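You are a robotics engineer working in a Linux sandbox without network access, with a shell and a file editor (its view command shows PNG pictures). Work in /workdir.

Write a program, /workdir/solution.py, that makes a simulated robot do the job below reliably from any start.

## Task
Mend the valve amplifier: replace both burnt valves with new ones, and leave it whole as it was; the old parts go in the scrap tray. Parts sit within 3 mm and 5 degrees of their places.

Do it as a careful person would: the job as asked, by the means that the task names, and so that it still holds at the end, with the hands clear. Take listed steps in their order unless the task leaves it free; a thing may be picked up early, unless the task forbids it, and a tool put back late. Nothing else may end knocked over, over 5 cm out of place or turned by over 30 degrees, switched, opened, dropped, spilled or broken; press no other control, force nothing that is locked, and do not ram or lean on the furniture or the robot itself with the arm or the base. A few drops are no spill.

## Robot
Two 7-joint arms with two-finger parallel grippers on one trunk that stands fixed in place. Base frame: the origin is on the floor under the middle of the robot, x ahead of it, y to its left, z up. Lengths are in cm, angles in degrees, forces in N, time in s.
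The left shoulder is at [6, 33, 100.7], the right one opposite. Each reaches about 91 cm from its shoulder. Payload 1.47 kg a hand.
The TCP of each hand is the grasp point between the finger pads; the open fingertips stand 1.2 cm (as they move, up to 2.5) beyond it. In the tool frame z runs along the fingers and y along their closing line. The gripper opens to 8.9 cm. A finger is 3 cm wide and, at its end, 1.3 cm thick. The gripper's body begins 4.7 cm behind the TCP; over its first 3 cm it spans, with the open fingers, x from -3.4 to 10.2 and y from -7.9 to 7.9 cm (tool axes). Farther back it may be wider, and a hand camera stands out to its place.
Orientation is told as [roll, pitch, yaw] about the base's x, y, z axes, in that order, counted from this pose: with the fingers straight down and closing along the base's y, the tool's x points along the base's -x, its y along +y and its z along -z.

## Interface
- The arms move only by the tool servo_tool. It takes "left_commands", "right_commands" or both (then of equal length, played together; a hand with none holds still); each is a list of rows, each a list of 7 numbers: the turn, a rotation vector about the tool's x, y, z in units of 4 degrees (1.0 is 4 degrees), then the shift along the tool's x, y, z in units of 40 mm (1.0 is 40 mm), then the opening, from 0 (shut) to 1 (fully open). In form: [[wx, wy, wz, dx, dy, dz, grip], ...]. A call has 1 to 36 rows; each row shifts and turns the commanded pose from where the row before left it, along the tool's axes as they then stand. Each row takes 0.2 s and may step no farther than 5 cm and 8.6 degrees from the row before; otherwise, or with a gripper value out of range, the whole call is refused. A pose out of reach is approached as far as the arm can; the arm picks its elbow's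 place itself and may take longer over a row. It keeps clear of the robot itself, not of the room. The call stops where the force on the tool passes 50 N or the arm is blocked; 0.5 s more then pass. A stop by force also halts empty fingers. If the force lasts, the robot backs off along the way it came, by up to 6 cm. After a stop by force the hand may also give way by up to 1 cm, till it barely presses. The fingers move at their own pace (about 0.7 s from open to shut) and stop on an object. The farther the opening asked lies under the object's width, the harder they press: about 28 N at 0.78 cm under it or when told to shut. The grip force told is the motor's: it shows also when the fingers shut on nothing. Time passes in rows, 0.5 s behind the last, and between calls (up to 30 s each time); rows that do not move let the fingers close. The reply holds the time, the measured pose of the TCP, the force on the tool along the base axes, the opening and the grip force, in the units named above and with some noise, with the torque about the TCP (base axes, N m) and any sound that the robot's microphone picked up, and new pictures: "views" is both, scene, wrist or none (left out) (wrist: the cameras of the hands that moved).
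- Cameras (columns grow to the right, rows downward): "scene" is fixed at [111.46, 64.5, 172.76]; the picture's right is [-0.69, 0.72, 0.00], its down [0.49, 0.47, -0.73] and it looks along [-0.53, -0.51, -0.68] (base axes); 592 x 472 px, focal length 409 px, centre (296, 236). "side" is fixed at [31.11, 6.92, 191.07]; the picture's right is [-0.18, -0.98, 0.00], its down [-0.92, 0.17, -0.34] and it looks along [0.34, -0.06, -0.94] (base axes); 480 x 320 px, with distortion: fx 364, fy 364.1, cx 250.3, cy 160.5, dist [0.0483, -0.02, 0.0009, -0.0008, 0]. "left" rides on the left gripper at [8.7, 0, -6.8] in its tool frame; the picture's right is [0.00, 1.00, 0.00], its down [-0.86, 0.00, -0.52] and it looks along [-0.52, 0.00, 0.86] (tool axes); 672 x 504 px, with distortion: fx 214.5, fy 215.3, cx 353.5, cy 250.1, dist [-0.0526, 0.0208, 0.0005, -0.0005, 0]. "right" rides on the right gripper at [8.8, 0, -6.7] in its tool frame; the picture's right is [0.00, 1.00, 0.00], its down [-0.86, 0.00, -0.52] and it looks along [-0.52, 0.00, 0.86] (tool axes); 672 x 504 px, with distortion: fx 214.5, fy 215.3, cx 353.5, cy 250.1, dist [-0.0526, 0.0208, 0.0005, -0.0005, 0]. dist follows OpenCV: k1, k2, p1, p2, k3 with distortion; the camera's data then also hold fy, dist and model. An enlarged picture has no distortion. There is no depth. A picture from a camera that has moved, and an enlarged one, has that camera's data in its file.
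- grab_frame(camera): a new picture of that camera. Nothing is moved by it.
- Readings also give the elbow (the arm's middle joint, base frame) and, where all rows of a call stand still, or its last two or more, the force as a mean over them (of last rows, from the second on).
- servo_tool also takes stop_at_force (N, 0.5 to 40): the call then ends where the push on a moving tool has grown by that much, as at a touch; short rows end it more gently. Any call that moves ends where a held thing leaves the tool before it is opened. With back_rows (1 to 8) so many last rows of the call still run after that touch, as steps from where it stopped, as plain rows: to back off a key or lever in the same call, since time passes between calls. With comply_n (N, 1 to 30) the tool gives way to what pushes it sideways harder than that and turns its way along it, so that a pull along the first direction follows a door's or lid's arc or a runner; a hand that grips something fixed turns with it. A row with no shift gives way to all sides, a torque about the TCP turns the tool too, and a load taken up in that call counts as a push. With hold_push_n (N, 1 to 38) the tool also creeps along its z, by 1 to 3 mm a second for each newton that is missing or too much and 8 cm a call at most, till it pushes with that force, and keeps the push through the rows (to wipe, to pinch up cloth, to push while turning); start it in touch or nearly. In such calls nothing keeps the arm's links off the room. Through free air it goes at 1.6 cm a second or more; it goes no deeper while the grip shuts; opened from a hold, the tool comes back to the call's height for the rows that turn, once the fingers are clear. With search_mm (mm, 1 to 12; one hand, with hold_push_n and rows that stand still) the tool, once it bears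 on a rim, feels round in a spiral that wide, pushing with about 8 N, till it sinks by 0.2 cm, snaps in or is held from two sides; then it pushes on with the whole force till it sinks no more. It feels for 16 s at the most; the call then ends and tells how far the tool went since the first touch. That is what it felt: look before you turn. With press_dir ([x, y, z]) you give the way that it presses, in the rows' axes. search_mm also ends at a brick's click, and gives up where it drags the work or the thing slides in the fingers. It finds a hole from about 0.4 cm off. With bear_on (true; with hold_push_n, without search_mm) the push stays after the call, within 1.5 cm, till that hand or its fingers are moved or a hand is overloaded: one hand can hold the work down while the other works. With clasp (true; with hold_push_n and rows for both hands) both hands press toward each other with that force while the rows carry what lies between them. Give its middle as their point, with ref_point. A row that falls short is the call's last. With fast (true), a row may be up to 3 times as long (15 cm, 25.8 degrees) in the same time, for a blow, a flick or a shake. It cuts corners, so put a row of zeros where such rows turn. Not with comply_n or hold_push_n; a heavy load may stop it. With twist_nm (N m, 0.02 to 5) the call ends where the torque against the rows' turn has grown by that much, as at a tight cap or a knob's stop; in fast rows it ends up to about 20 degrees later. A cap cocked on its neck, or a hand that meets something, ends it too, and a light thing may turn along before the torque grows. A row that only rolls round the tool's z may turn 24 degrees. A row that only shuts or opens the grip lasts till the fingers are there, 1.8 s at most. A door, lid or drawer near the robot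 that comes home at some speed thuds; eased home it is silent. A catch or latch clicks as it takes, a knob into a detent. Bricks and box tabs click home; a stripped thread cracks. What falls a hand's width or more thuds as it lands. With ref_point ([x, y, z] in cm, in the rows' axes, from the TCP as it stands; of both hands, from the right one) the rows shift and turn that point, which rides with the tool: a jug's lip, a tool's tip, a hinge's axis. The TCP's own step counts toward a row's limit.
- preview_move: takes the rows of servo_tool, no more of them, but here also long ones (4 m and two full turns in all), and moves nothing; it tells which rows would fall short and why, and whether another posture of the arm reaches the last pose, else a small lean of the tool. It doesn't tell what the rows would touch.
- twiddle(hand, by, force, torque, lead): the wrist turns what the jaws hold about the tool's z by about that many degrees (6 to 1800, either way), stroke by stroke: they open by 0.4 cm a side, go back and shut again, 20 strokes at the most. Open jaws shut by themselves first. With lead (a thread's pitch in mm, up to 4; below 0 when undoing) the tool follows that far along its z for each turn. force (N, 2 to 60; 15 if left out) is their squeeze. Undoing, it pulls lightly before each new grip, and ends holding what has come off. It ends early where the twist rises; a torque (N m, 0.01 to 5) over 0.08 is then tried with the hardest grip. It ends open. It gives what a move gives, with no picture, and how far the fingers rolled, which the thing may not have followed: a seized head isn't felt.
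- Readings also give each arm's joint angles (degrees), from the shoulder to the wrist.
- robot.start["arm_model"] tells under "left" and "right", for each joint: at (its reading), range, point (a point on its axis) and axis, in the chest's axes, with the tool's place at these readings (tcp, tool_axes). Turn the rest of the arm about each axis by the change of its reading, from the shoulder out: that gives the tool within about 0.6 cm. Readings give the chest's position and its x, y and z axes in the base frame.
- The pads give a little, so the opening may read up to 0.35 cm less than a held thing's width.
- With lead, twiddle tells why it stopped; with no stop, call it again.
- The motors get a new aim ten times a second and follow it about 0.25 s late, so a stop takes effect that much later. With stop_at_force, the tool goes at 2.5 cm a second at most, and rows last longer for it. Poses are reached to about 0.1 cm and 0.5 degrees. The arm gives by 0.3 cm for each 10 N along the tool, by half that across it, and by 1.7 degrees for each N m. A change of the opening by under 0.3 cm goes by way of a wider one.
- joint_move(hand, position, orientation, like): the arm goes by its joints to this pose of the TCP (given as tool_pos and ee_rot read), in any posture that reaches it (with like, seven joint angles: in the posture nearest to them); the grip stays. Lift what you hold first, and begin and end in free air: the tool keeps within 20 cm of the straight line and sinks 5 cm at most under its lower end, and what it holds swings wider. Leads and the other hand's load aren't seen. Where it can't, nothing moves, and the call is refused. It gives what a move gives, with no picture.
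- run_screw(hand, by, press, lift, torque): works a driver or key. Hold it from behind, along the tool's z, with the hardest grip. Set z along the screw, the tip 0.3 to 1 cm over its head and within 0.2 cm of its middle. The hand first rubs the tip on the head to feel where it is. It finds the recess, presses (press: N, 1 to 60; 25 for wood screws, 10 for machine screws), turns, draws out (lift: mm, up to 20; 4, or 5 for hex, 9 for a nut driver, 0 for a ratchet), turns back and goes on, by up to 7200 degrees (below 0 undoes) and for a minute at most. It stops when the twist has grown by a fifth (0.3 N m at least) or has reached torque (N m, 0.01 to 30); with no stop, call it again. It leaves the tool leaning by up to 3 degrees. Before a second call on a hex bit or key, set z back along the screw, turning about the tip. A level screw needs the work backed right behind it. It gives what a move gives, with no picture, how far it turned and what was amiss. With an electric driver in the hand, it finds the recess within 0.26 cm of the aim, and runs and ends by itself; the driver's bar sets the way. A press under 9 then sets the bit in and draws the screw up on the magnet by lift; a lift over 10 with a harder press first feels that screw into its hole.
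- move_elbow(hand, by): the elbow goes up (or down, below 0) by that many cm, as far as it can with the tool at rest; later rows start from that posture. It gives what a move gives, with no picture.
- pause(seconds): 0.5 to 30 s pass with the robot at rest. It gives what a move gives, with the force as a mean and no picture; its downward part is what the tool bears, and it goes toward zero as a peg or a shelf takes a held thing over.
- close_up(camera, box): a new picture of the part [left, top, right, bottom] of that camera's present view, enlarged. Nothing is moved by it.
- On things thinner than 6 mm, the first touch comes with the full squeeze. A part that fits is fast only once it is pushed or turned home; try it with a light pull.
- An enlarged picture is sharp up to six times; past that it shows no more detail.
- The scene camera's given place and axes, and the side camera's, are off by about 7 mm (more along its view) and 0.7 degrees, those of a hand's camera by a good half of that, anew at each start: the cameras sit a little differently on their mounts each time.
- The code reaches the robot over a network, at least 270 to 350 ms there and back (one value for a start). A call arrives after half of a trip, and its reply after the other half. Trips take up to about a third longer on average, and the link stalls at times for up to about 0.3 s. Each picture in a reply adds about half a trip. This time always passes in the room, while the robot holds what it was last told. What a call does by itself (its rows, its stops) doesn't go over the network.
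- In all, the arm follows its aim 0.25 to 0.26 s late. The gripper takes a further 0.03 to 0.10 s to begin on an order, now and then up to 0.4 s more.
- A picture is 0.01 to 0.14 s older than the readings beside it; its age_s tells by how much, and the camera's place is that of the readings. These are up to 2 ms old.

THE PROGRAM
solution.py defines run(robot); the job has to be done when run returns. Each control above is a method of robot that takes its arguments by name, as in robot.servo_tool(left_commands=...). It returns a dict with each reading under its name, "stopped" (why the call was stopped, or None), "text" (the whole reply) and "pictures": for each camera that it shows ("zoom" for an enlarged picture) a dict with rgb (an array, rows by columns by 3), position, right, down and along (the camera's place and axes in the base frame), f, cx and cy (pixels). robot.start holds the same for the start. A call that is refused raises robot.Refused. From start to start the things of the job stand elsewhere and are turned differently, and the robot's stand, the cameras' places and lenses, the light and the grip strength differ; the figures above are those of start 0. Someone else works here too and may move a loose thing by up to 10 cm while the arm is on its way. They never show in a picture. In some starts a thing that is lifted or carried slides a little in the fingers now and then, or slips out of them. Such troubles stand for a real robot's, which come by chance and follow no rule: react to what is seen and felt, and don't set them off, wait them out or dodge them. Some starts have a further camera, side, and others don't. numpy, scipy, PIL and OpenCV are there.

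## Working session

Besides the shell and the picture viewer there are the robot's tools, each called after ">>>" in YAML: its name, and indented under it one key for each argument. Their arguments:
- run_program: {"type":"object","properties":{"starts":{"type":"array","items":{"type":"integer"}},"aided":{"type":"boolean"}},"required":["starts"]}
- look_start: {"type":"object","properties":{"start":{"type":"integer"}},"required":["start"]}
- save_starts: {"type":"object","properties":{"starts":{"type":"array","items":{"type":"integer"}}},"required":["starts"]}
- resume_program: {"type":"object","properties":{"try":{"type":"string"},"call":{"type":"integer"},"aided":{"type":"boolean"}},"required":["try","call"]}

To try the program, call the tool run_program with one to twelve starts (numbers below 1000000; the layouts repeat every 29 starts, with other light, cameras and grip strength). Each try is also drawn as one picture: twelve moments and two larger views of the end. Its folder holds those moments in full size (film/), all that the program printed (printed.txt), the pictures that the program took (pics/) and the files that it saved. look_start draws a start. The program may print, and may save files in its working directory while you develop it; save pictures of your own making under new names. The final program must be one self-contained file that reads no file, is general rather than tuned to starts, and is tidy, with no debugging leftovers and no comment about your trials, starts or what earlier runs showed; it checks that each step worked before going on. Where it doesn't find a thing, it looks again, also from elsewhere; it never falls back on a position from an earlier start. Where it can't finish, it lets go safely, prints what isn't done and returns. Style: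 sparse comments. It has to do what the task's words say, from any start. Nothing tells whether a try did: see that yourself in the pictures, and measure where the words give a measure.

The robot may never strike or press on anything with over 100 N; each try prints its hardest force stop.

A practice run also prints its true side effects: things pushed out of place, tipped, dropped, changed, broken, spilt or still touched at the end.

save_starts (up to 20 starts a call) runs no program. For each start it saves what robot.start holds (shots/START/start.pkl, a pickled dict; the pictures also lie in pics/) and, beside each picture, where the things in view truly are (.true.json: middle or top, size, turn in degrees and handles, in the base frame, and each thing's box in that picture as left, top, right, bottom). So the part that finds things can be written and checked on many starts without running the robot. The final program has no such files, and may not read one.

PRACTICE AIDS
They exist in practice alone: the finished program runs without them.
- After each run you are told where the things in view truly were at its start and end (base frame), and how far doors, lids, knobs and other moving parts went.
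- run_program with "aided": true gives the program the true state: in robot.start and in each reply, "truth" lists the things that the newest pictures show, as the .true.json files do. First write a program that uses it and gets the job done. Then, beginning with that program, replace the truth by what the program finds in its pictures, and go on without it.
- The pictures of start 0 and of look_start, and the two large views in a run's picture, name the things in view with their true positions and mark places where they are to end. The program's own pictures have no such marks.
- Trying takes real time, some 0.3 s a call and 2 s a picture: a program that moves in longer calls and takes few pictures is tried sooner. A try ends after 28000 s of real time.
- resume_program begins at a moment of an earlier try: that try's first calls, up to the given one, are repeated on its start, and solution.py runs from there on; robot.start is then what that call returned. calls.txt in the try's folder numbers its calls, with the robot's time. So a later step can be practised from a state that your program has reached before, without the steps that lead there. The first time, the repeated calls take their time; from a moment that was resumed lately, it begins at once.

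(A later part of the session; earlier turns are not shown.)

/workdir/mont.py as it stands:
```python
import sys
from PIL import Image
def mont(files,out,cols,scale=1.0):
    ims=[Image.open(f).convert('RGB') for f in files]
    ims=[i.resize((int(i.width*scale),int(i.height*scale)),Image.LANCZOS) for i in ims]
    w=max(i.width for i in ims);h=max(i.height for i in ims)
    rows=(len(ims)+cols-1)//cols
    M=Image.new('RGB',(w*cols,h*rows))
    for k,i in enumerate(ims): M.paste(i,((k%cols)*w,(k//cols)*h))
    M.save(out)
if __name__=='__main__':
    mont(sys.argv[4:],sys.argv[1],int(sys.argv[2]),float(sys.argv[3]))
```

>>> run_program:
  starts: [0]
  aided: true

```text
start 0: the program ran to its end; ended at 58 s after 38 calls; force stops 0; side effects: none; picture: runs/004_start0/film.png
truly, at the start (base frame, cm): valve cage middle [56.6, -2.0, 86.2], turned -90.0 degrees; small valve middle [56.6, 6.1, 83.0], turned -90.0 degrees; small valve middle [56.6, 1.4, 83.0], turned -90.0 degrees; power valve middle [62.2, 29.2, 79.5], turned 70.0 degrees; power valve middle [65.0, 18.0, 76.6], turned 95.0 degrees; burnt valve middle [56.6, -4.0, 83.9], turned -90.0 degrees; burnt valve middle [56.6, -9.5, 83.9], turned -90.0 degrees; scrap tray top [58.0, -26.5, 75.4], turned -90.0 degrees; valve amplifier treble knob middle [51.5, -8.2, 77.6], turned to 150.0 degrees (shut 0.0, open 300.0); valve amplifier bass knob middle [51.5, -4.1, 77.6], turned to 150.0 degrees (shut 0.0, open 300.0); valve amplifier gain knob middle [51.5, 0.1, 77.6], turned to 150.0 degrees (shut 0.0, open 300.0); valve amplifier middle [59.8, -2.0, 80.8], turned -90.0 degrees; scrap tray middle [58.0, -26.5, 76.5], turned -90.0 degrees
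truly, at the end (base frame, cm): valve cage middle [55.0, 55.1, 80.7], turned -90.0 degrees; small valve middle [56.6, 6.1, 83.0], turned -90.0 degrees; small valve middle [56.6, 1.4, 83.0], turned -90.0 degrees; power valve middle [62.2, 29.2, 79.5], turned 70.0 degrees; power valve middle [65.0, 18.0, 76.6], turned 95.0 degrees; burnt valve middle [56.6, -4.0, 83.9], turned -90.0 degrees; burnt valve middle [56.6, -9.5, 83.9], turned -90.0 degrees; scrap tray top [58.0, -26.5, 75.4], turned -90.0 degrees; valve amplifier middle [59.8, -2.0, 80.8], turned -90.0 degrees; valve amplifier bass knob middle [51.5, -4.1, 77.6], turned to 150.0 degrees (shut 0.0, open 300.0); valve amplifier treble knob middle [51.5, -8.2, 77.6], turned to 150.0 degrees (shut 0.0, open 300.0); valve amplifier gain knob middle [51.5, 0.1, 77.6], turned to 150.0 degrees (shut 0.0, open 300.0); scrap tray middle [58.0, -26.5, 76.5], turned -90.0 degrees; channel four fader middle [80.6, 66.0, 79.6], slid to -0.0 (shut 0.0, open 5.6); instrument cord middle [82.5, -2.6, 75.3]; main fader middle [84.4, 62.0, 80.9], slid to 4.0 (shut 0.0, open 5.6)
truly, parts that move: valve amplifier treble knob turns from 0 (shut) to 300 (open) degrees: 150 at the start, 150 to 150 on the way, 150 at the end; valve amplifier bass knob turns from 0 (shut) to 300 (open) degrees: 150 at the start, 150 to 150 on the way, 150 at the end; valve amplifier gain knob turns from 0 (shut) to 300 (open) degrees: 150 at the start, 150 to 150 on the way, 150 at the end; channel four fader slides from 0 (shut) to 56 (open) mm: -0 at the start, -0 to -0 on the way, -0 at the end; main fader slides from 0 (shut) to 56 (open) mm: 40 at the start, 40 to 40 on the way, 40 at the end; channel three fader slides from 0 (shut) to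 56 (open) mm: 28 at the start, 28 to 28 on the way, 28 at the end; channel two fader slides from 0 (shut) to 56 (open) mm: -0 at the start, -0 to -0 on the way, -0 at the end; channel one fader slides from 0 (shut) to 56 (open) mm: 4 at the start, 4 to 4 on the way, 4 at the end
, 'shut_open': [0.0, 5.6]}, {'name': 'main fader', 'centre': [84.4, 62.0, 80.9], 'handles': [[84.4, 62.0, 81.1]], 'moves': 'slides', 'axis': [0.95, 0.0, 0.31], 'now': 4.0, 'shut_open': [0.0, 5.6]}, {'name': 'channel three fader', 'centre': [83.3, 70.0, 80.5], 'handles': [[83.2, 70.0, 80.7]], 'moves': 'slides', 'axis': [0.95, 0.0, 0.31], 'now': 2.8, 'shut_open': [0.0, 5.6]}, {'name': 'channel two fader', 'centre': [80.6, 74.0, 79.6], 'handles': [[80.6, 74.0, 79.8]], 'moves': 'slides', 'axis': [0.95, 0.0, 0.31], 'now': -0.0, 'shut_open': [0.0, 5.6]}, {'name': 'valve holder', 'centre': [53.4, 24.4, 76.3], 'size': [13.0, 6.0, 2.6], 'yaw': -75.0, 'tilt': 0, 'foot_top_z': [75.0, 77.6]}, {'name': 'headphones', 'centre': [87.5, 43.0, 79.0], 'size': [16.9, 21.6, 9.0], 'yaw': -90.0, 'tilt': 0, 'foot_top_z': [74.5, 83.5]}, {'name': 'valve amplifier treble knob', 'centre': [51.5, -8.2, 77.6], 'handles': [[51.3, -8.2, 77.6]], 'moves': 'turns', 'axis': [1.0, 0.0, 0.0], 'pivot': [52.3, -8.2, 77.6], 'now': 150.0, 'shut_open': [0.0, 300.0]}, {'name': 'valve amplifier bass knob', 'centre': [51.5, -4.1, 77.6], 'handles': [[51.3, -4.1, 77.6]], 'moves': 'turns', 'axis': [1.0, 0.0, 0.0], 'pivot': [52.3, -4.1, 77.6], 'now': 150.0, 'shut_open': [0.0, 300.0]}]
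33 move[ 52  -7 100] right t 52.1 p [52.07, -6.96, 100.18] [-0.1, 0.1, 0.0] F [0.8, -0.5, 1.0] T [0.01, -0.01, 0.01] w 8.87 0.1 J [32.9, 10.4, -3.8, 98.4, 0.7, 71.3, -151.0]   ["right joints allow a turn about the tool's z of: [330.0, -20.0]", 'stops so far: 1']
34 grab right
35 zoom right [289, 197, 419, 295] 5.13 times; it has an f, cx and cy of its own
36 move[56.6 -9.5 94. ] right t 57.0 p [54.41, -6.04, 96.33] [-0.4, -1.6, 64.2] F [0.6, 0.3, -0.2] T [0.03, 0.03, 0.0] w 8.87 0.1 J [-28.4, 73.1, 105.0, 93.3, -72.4, 101.8, -175.1] STOP stopped in row 10 (right hand): the arm was blocked (upper arm on something outside); the commanded pose is now the measured one ['right hand out of reach, approached as far as the arm can: row 9 (row 9: joint 7 at its end (1 is at the shoulder); short by 0.3 cm and 3.0 degrees)', "right joints allow a turn about the tool's z of: [360.0, 0.0]", 'the right upper arm leant on something, up to 112 N', 'hardest press of base, trunk or arm so far: 68 N', 'stops so far: 2', 'stopped in row 10 (right hand): the arm was blocked (upper arm on something outside); the commanded pose is now the measured one']
37 grab right
38 zoom right [228, 135, 405, 268] 3.71 times; it has an f, cx and cy of its own
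```

```bash
cd /workdir; cut -c1-330 runs/004_start0/printed.txt | grep -v "^\[{" | head -40; ls runs/004_start0/pics | grep png | tr '\n' ' '; python3 mont.py v/m1.png 3 1 $(ls runs/004_start0/pics/*zoom.png)
```

```text
/workdir/runs/004_start0 <class 'list'>
1 move[ 36 -30 112] right t 2.0 p [36.47, -16.85, 112.34] [-0.4, 0.1, 0.1] F [0.3, -0.2, -0.7] T [0.0, -0.01, -0.01] w 8.87 0.0 J [33.0, -24.5, -3.6, 114.8, -1.8, 89.9, -150.3] STOP stopped in row 2 (right hand): the arm was blocked (forearm on something outside); the commanded pose is now the measured one ["right joints allow a
2 move[ 50  25 100] left t 5.5 p [50.13, 25.04, 99.81] [0.0, 0.0, 0.0] F [-0.1, -0.1, 0.0] T [0.02, -0.02, -0.02] w 8.88 0.1 J [-68.1, -18.5, 70.8, 116.8, 18.6, 70.4, 175.3]   ["left joints allow a turn about the tool's z of: [360.0, -30.0]", 'stops so far: 1']
3 grab left
4 zoom left [329, 235, 431, 311] 6.53 times; it has an f, cx and cy of its own
5 zoom left [268, 242, 359, 310] 7.31 times; it has an f, cx and cy of its own
6 move[ 56.6  -2.  104. ] left t 11.1 p [56.43, -1.85, 104.15] [-0.1, 0.0, -90.0] F [-0.4, -0.2, 0.2] T [-0.01, 0.01, 0.0] w 8.88 0.1 J [-114.4, -38.9, 126.2, 63.3, 30.5, 91.2, 109.5]   ["left joints allow a turn about the tool's z of: [290.0, -70.0]", 'stops so far: 1']
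7 grab left
8 zoom left [274, 162, 434, 282] 4.14 times; it has an f, cx and cy of its own
9 grip left t 13.5 p [56.48, -1.88, 104.18] [-0.1, 0.0, -90.0] F [-0.1, -0.2, 0.1] T [0.01, 0.01, 0.0] w 5.01 0.1 J [-114.6, -39.1, 126.3, 62.9, 30.5, 91.3, 109.6]   ["left joints allow a turn about the tool's z of: [290.0, -70.0]", 'stops so far: 1']
10 move[56.6 -2.  95. ] left t 15.1 p [56.48, -2.0, 95.0] [-0.1, 0.1, -90.0] F [-0.4, -0.7, 1.2] T [0.03, 0.03, 0.01] w 5.01 0.1 J [-109.5, -40.4, 126.7, 78.2, 32.2, 77.2, 106.9]   ["left joints allow a turn about the tool's z of: [290.0, -80.0]", 'stops so far: 1']
11 grab left
12 zoom left [248, 199, 459, 357] 3.12 times; it has an f, cx and cy of its own
13 move[56.6 -2.  92. ] left t 18.3 p [56.68, -2.08, 92.01] [-0.1, 0.1, -90.0] F [0.5, 0.8, -0.7] T [0.04, 0.0, 0.01] w 5.01 0.0 J [-109.2, -42.4, 127.1, 80.7, 34.1, 73.8, 105.7]   ["left joints allow a turn about the tool's z of: [290.0, -80.0]", 'stops so far: 1']
14 grip left t 20.0 p [56.67, -2.12, 92.42] [-0.1, -0.1, -90.0] F [-2.4, 0.4, 5.7] T [0.03, 0.03, -0.01] w 1.41 27.8 J [-109.2, -42.2, 127.0, 80.4, 34.0, 74.1, 105.8]   ["left joints allow a turn about the tool's z of: [290.0, -80.0]", 'stops so far: 1']
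15 grab left
16 zoom left [224, 212, 477, 402] 2.58 times; it has an f, cx and cy of its own
17 grab scene
18 zoom scene [216, 206, 303, 276] 6.74 times; it has an f, cx and cy of its own
19 move[56.6 -2.  92.3] left t 23.6 p [56.67, -2.12, 92.42] [0.0, -0.1, -90.0] F [0.2, -2.2, 6.3] T [0.05, 0.14, 0.07] w 1.41 27.7 J [-109.1, -42.1, 126.9, 80.5, 34.0, 74.1, 105.7]   ["left joints allow a turn about the tool's z of: [290.0, -80.0]", 'stops so far: 1']
20 move[56.6 -2.  92.6] left t 25.2 p [56.62, -2.05, 92.43] [0.1, -0.2, -90.0] F [1.2, -2.5, 5.2] T [-0.05, 0.0, 0.04] w 1.41 27.4 J [-108.8, -41.8, 126.7, 81.1, 34.0, 73.6, 105.6]   ["left joints allow a turn about the tool's z of: [290.0, -80.0]", 'stops so far: 1']
21 move[56.6 -2.  93. ] left t 27.1 p [56.5, -2.0, 92.47] [0.0, -0.3, -90.0] F [0.4, -3.9, -2.4] T [-0.21, -0.11, -0.01] w 1.41 27.7 J [-108.6, -41.7, 126.6, 81.3, 34.1, 73.7, 105.5]   ["left joints allow a turn about the tool's z of: [290.0, -80.0]", 'stops so far: 1']
22 move[56.6 -2.  93.5] left t 29.3 p [56.7, -1.84, 93.7] [0.0, -0.2, -90.1] F [-0.4, -2.7, -1.7] T [-0.1, -0.07, -0.03] w 1.41 28.4 J [-109.8, -40.6, 127.7, 79.9, 32.3, 75.0, 106.3]   ["left joints allow a turn about the tool's z of: [290.0, -80.0]", 'stops so far: 1']
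23 move[56.6 -2.  94. ] left t 31.1 p [56.51, -1.98, 93.83] [-0.1, 0.0, -90.0] F [-0.1, -0.2, -1.7] T [-0.04, -0.01, 0.0] w 1.41 27.8 J [-109.6, -40.6, 127.6, 79.6, 32.2, 75.5, 106.7]   ["left joints allow a turn about the tool's z of: [290.0, -80.0]", 'stops so far: 1']
24 move[56.6 -2.  96. ] left t 34.1 p [56.69, -1.96, 96.22] [-0.1, 0.0, -90.0] F [-0.7, -0.2, -3.5] T [0.0, -0.01, -0.02] w 1.41 28.0 J [-110.4, -40.3, 126.7, 76.1, 31.9, 79.0, 107.2]   ["left joints allow a turn about the tool's z of: [290.0, -80.0]", 'stops so far: 1']
25 move[ 56.6  -2.  104. ] left t 36.4 p [56.64, -1.83, 104.05] [-0.1, 0.0, -90.0] F [0.1, -1.0, -2.8] T [-0.02, 0.01, -0.01] w 1.41 28.0 J [-115.2, -39.1, 127.1, 62.7, 30.2, 91.2, 109.7]   ["left joints allow a turn about the tool's z of: [290.0, -70.0]", 'stops so far: 1']
26 grab left
27 move[ 55  55 104] left t 42.1 p [54.96, 54.76, 103.83] [0.1, 0.2, -90.1] F [0.0, 0.2, -3.5] T [0.02, -0.02, 0.0] w 1.41 28.0 J [-148.7, -23.1, 111.8, 90.9, 21.6, 80.6, 51.2]   ["left joints allow a turn about the tool's z of: [230.0, -140.0]", 'stops so far: 1']
28 move[55 55 88] left t 44.8 p [54.91, 55.11, 87.86] [0.1, 0.2, -90.1] F [-0.4, 0.5, -2.5] T [-0.01, -0.03, 0.01] w 1.41 27.6 J [-152.2, -31.8, 119.8, 107.6, 32.1, 59.3, 44.0]   ["left joints allow a turn about the tool's z of: [230.0, -150.0]", 'stops so far: 1']
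29 move[55 55 85] left t 46.3 p [54.96, 54.98, 87.69] [0.1, 0.3, -90.0] F [-0.7, -0.4, -1.4] T [0.09, 0.02, -0.01] w 1.41 27.4 J [-152.0, -32.1, 119.7, 107.8, 32.2, 59.1, 44.1] STOP stopped in row 3 (left hand): the force on the tool changed by as much as was asked; the commanded pose now lies on the row's line, as far along as 
30 grip left t 47.7 p [54.93, 54.96, 87.68] [0.4, -0.1, -90.0] F [-0.2, 0.1, -0.1] T [0.01, 0.01, -0.03] w 4.97 0.0 J [-152.1, -31.8, 119.8, 108.0, 32.6, 59.0, 43.7]   ["left joints allow a turn about the tool's z of: [230.0, -150.0]", 'stops so far: 1']
31 move[ 55  55 100] left t 49.5 p [55.0, 54.93, 99.9] [0.5, -0.1, -90.0] F [0.1, 0.2, -0.9] T [0.04, 0.0, 0.02] w 4.97 0.1 J [-147.6, -25.0, 111.3, 96.5, 24.4, 74.9, 49.1]   ["left joints allow a turn about the tool's z of: [230.0, -140.0]", 'stops so far: 1']
32 grab left
33 move[ 52  -7 100] right t 52.1 p [52.07, -6.96, 100.18] [-0.1, 0.1, 0.0] F [0.8, -0.5, 1.0] T [0.01, -0.01, 0.01] w 8.87 0.1 J [32.9, 10.4, -3.8, 98.4, 0.7, 71.3, -151.0]   ["right joints allow a turn about the tool's z of: [330.0, -20.0]", 'stops so far: 1']
34 grab right
35 zoom right [289, 197, 419, 295] 5.13 times; it has an f, cx and cy of its own
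36 move[56.6 -9.5 94. ] right t 57.0 p [54.41, -6.04, 96.33] [-0.4, -1.6, 64.2] F [0.6, 0.3, -0.2] T [0.03, 0.03, 0.0] w 8.87 0.1 J [-28.4, 73.1, 105.0, 93.3, -72.4, 101.8, -175.1] STOP stopped in row 10 (right hand): the arm was blocked (upper arm on something outside); the commanded pose is now the measured one ['right hand ou
37 grab right
38 zoom right [228, 135, 405, 268] 3.71 times; it has an f, cx and cy of its own
000_left.png 000_right.png 000_scene.png 000_side.png 004_left.png 005_zoom.png 006_zoom.png 009_left.png 010_zoom.png 013_left.png 014_zoom.png 018_left.png 019_zoom.png 020_scene.png 021_zoom.png 031_left.png 039_left.png 041_right.png 042_zoom.png 045_right.png 046_zoom.png 
```

View /workdir/v/m1.png

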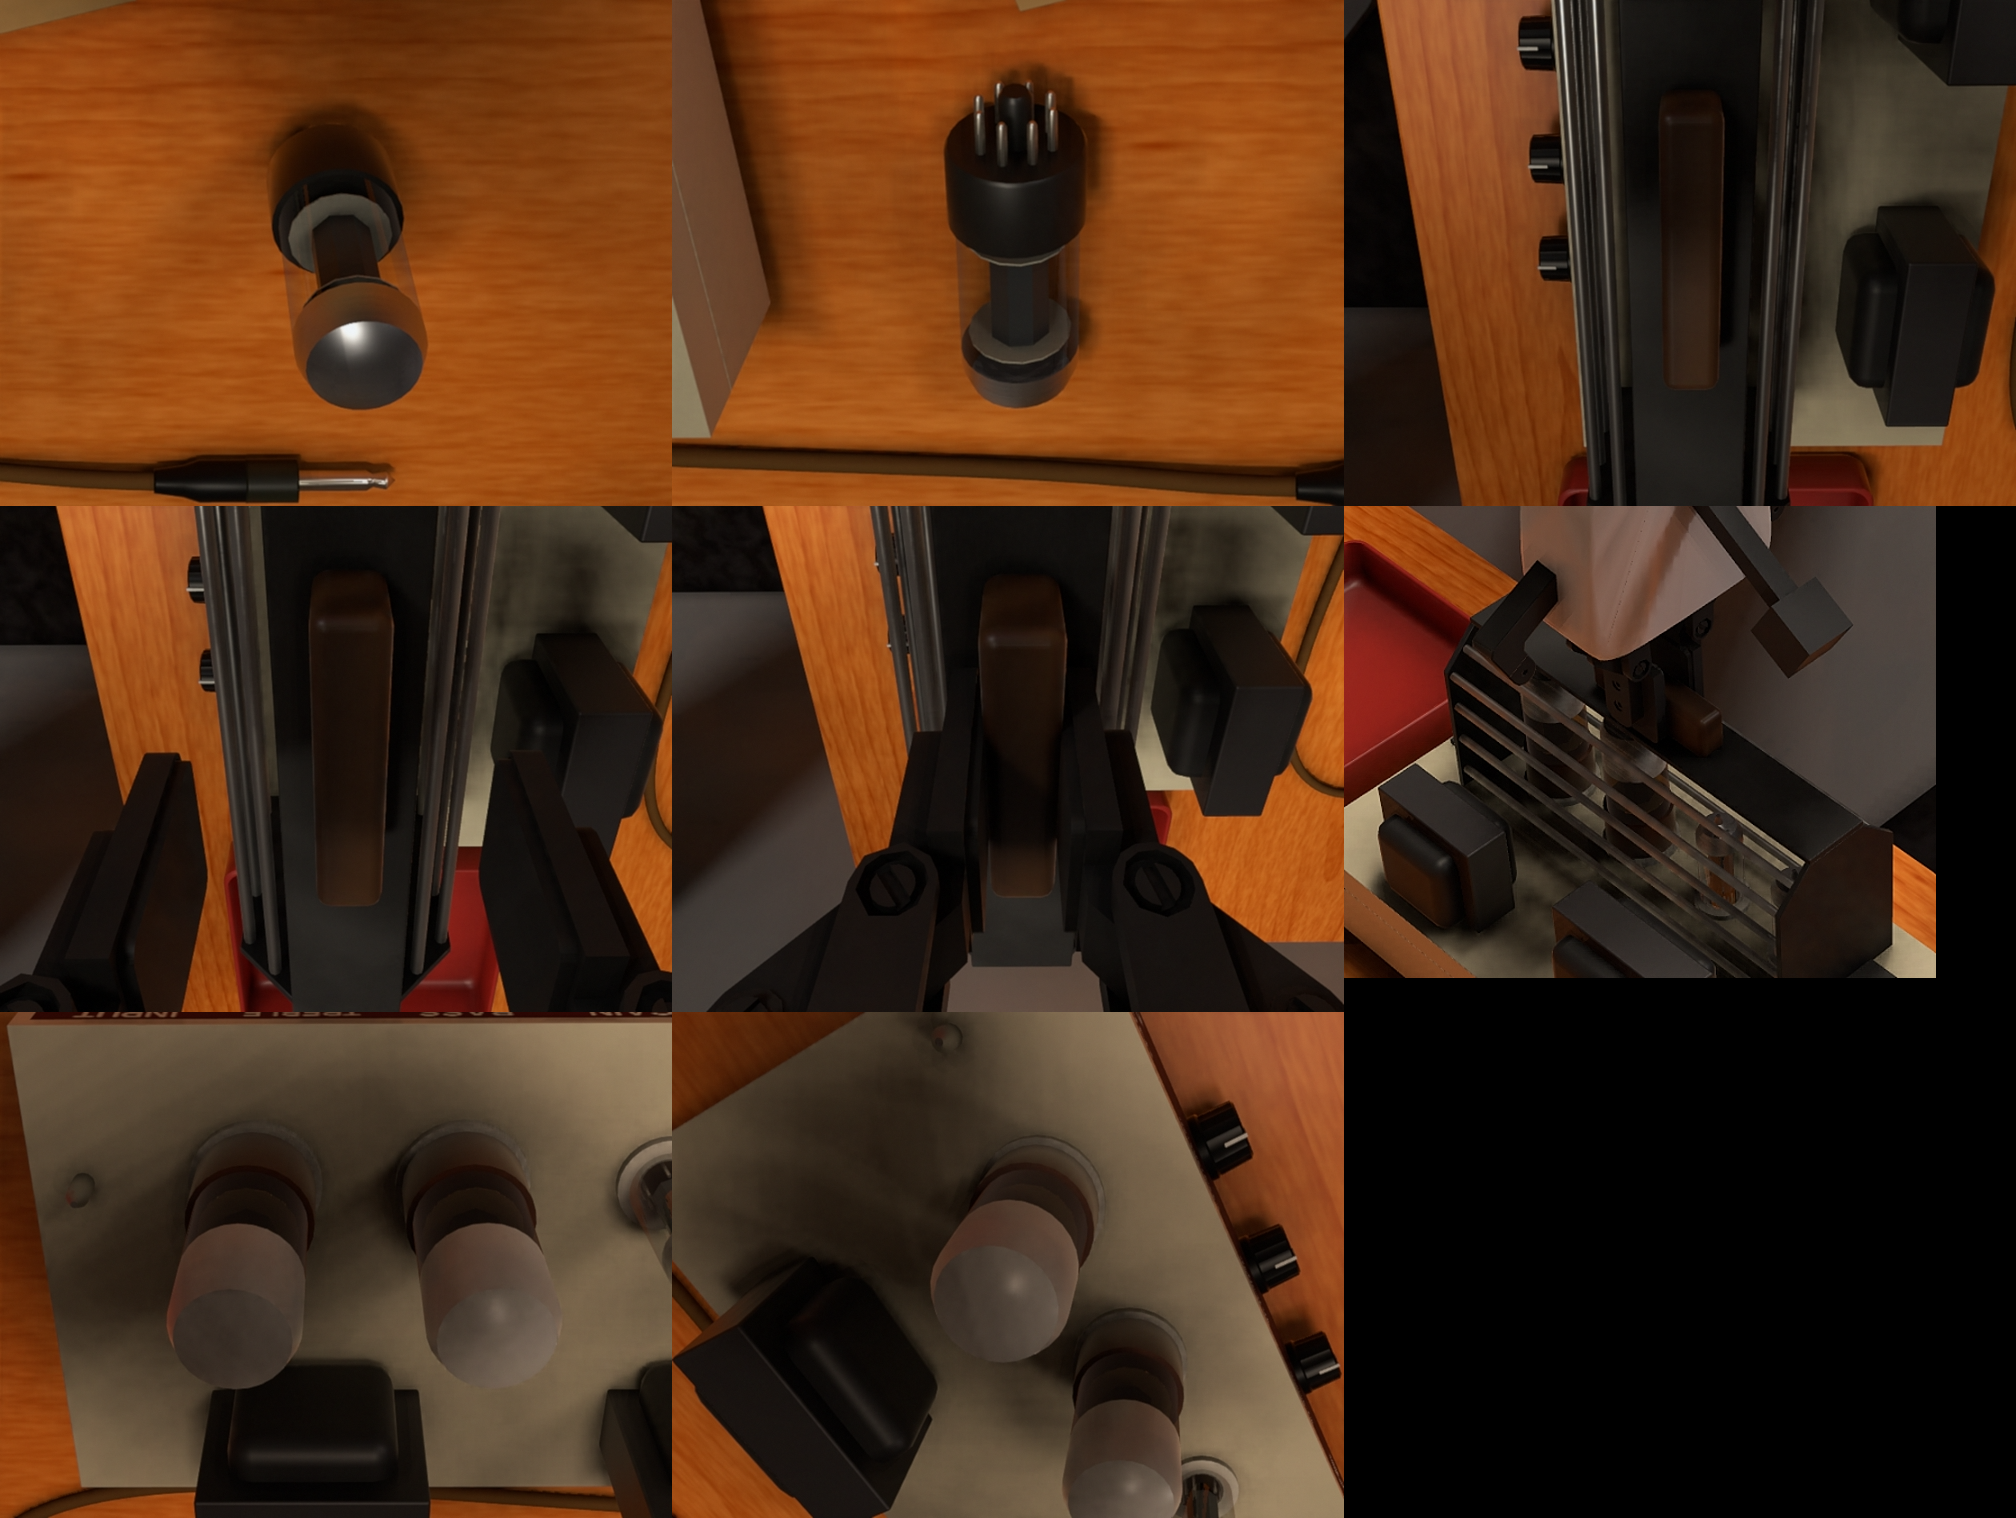

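View /workdir/runs/004_start0/film.png

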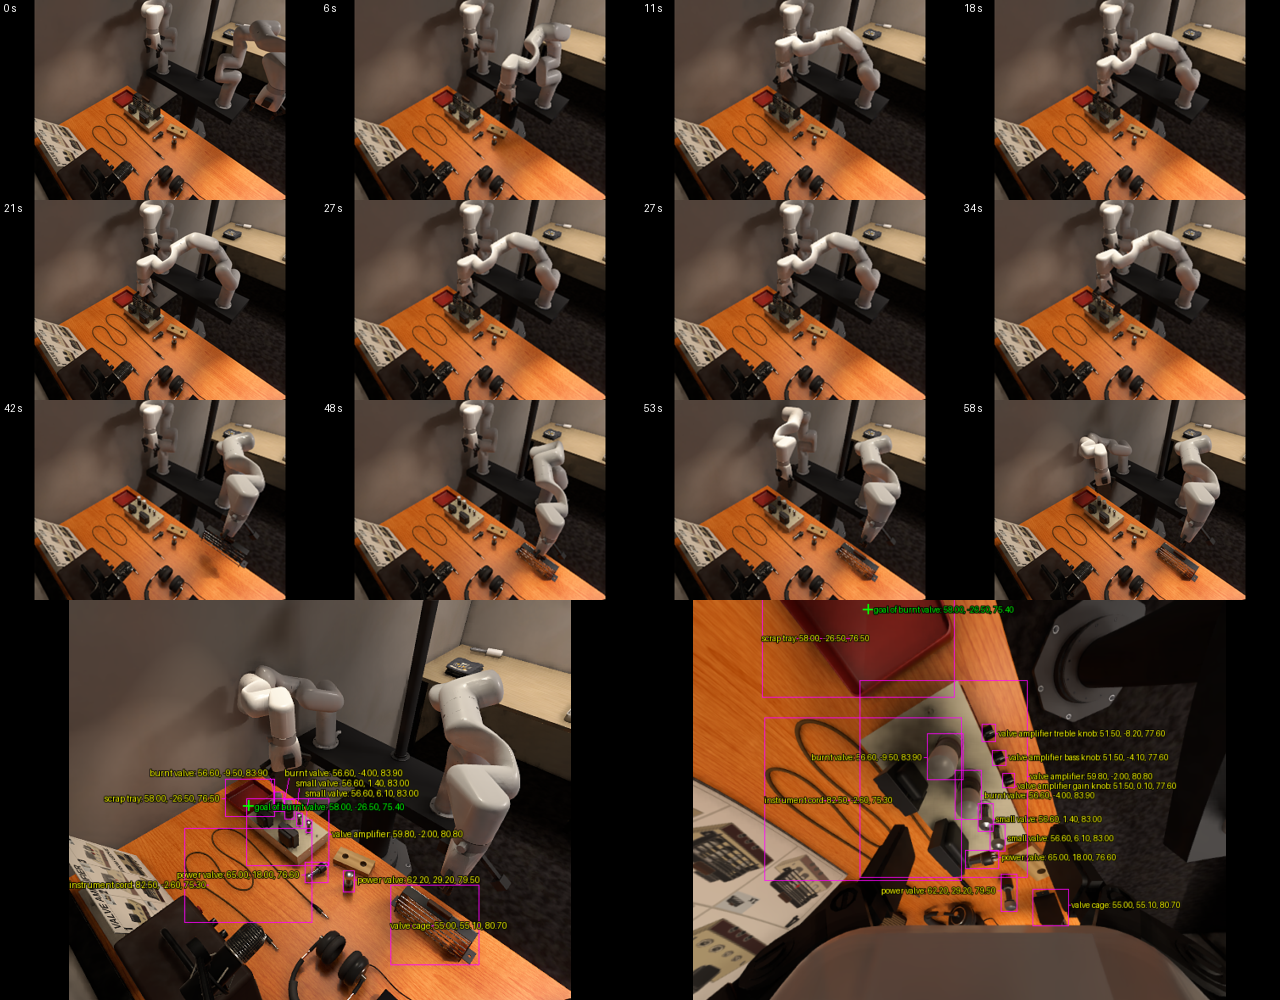

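```bash
cd /workdir; sed -n 2p runs/004_start0/printed.txt; grep -n "^29 " runs/004_start0/printed.txt | cut -c250-; python3 mont.py v/m1.png 3 1 runs/004_start0/pics/{041_right,045_right,020_scene,039_left,031_left}.png shots/12/pics/000_scene.png shots/32/pics/000_scene.png shots/18/pics/000_side.png shots/31/pics/000_side.png
```

```text
1 move[ 36 -30 112] right t 2.0 p [36.47, -16.85, 112.34] [-0.4, 0.1, 0.1] F [0.3, -0.2, -0.7] T [0.0, -0.01, -0.01] w 8.87 0.0 J [33.0, -24.5, -3.6, 114.8, -1.8, 89.9, -150.3] STOP stopped in row 2 (right hand): the arm was blocked (forearm on something outside); the commanded pose is now the measured one ["right joints allow a turn about the tool's z of: [360.0, -30.0]", 'the right forearm leant on something, up to 33 N', 'stops so far: 1', 'stopped in row 2 (right hand): the arm was blocked (forearm on something outside); the commanded pose is now the measured one']
s much as was asked; the commanded pose now lies on the row's line, as far along as the tool got ["left joints allow a turn about the tool's z of: [230.0, -150.0]", 'stops so far: 1', "stopped in row 3 (left hand): the force on the tool changed by as much as was asked; the commanded pose now lies on the row's line, as far along as the tool got"]
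```

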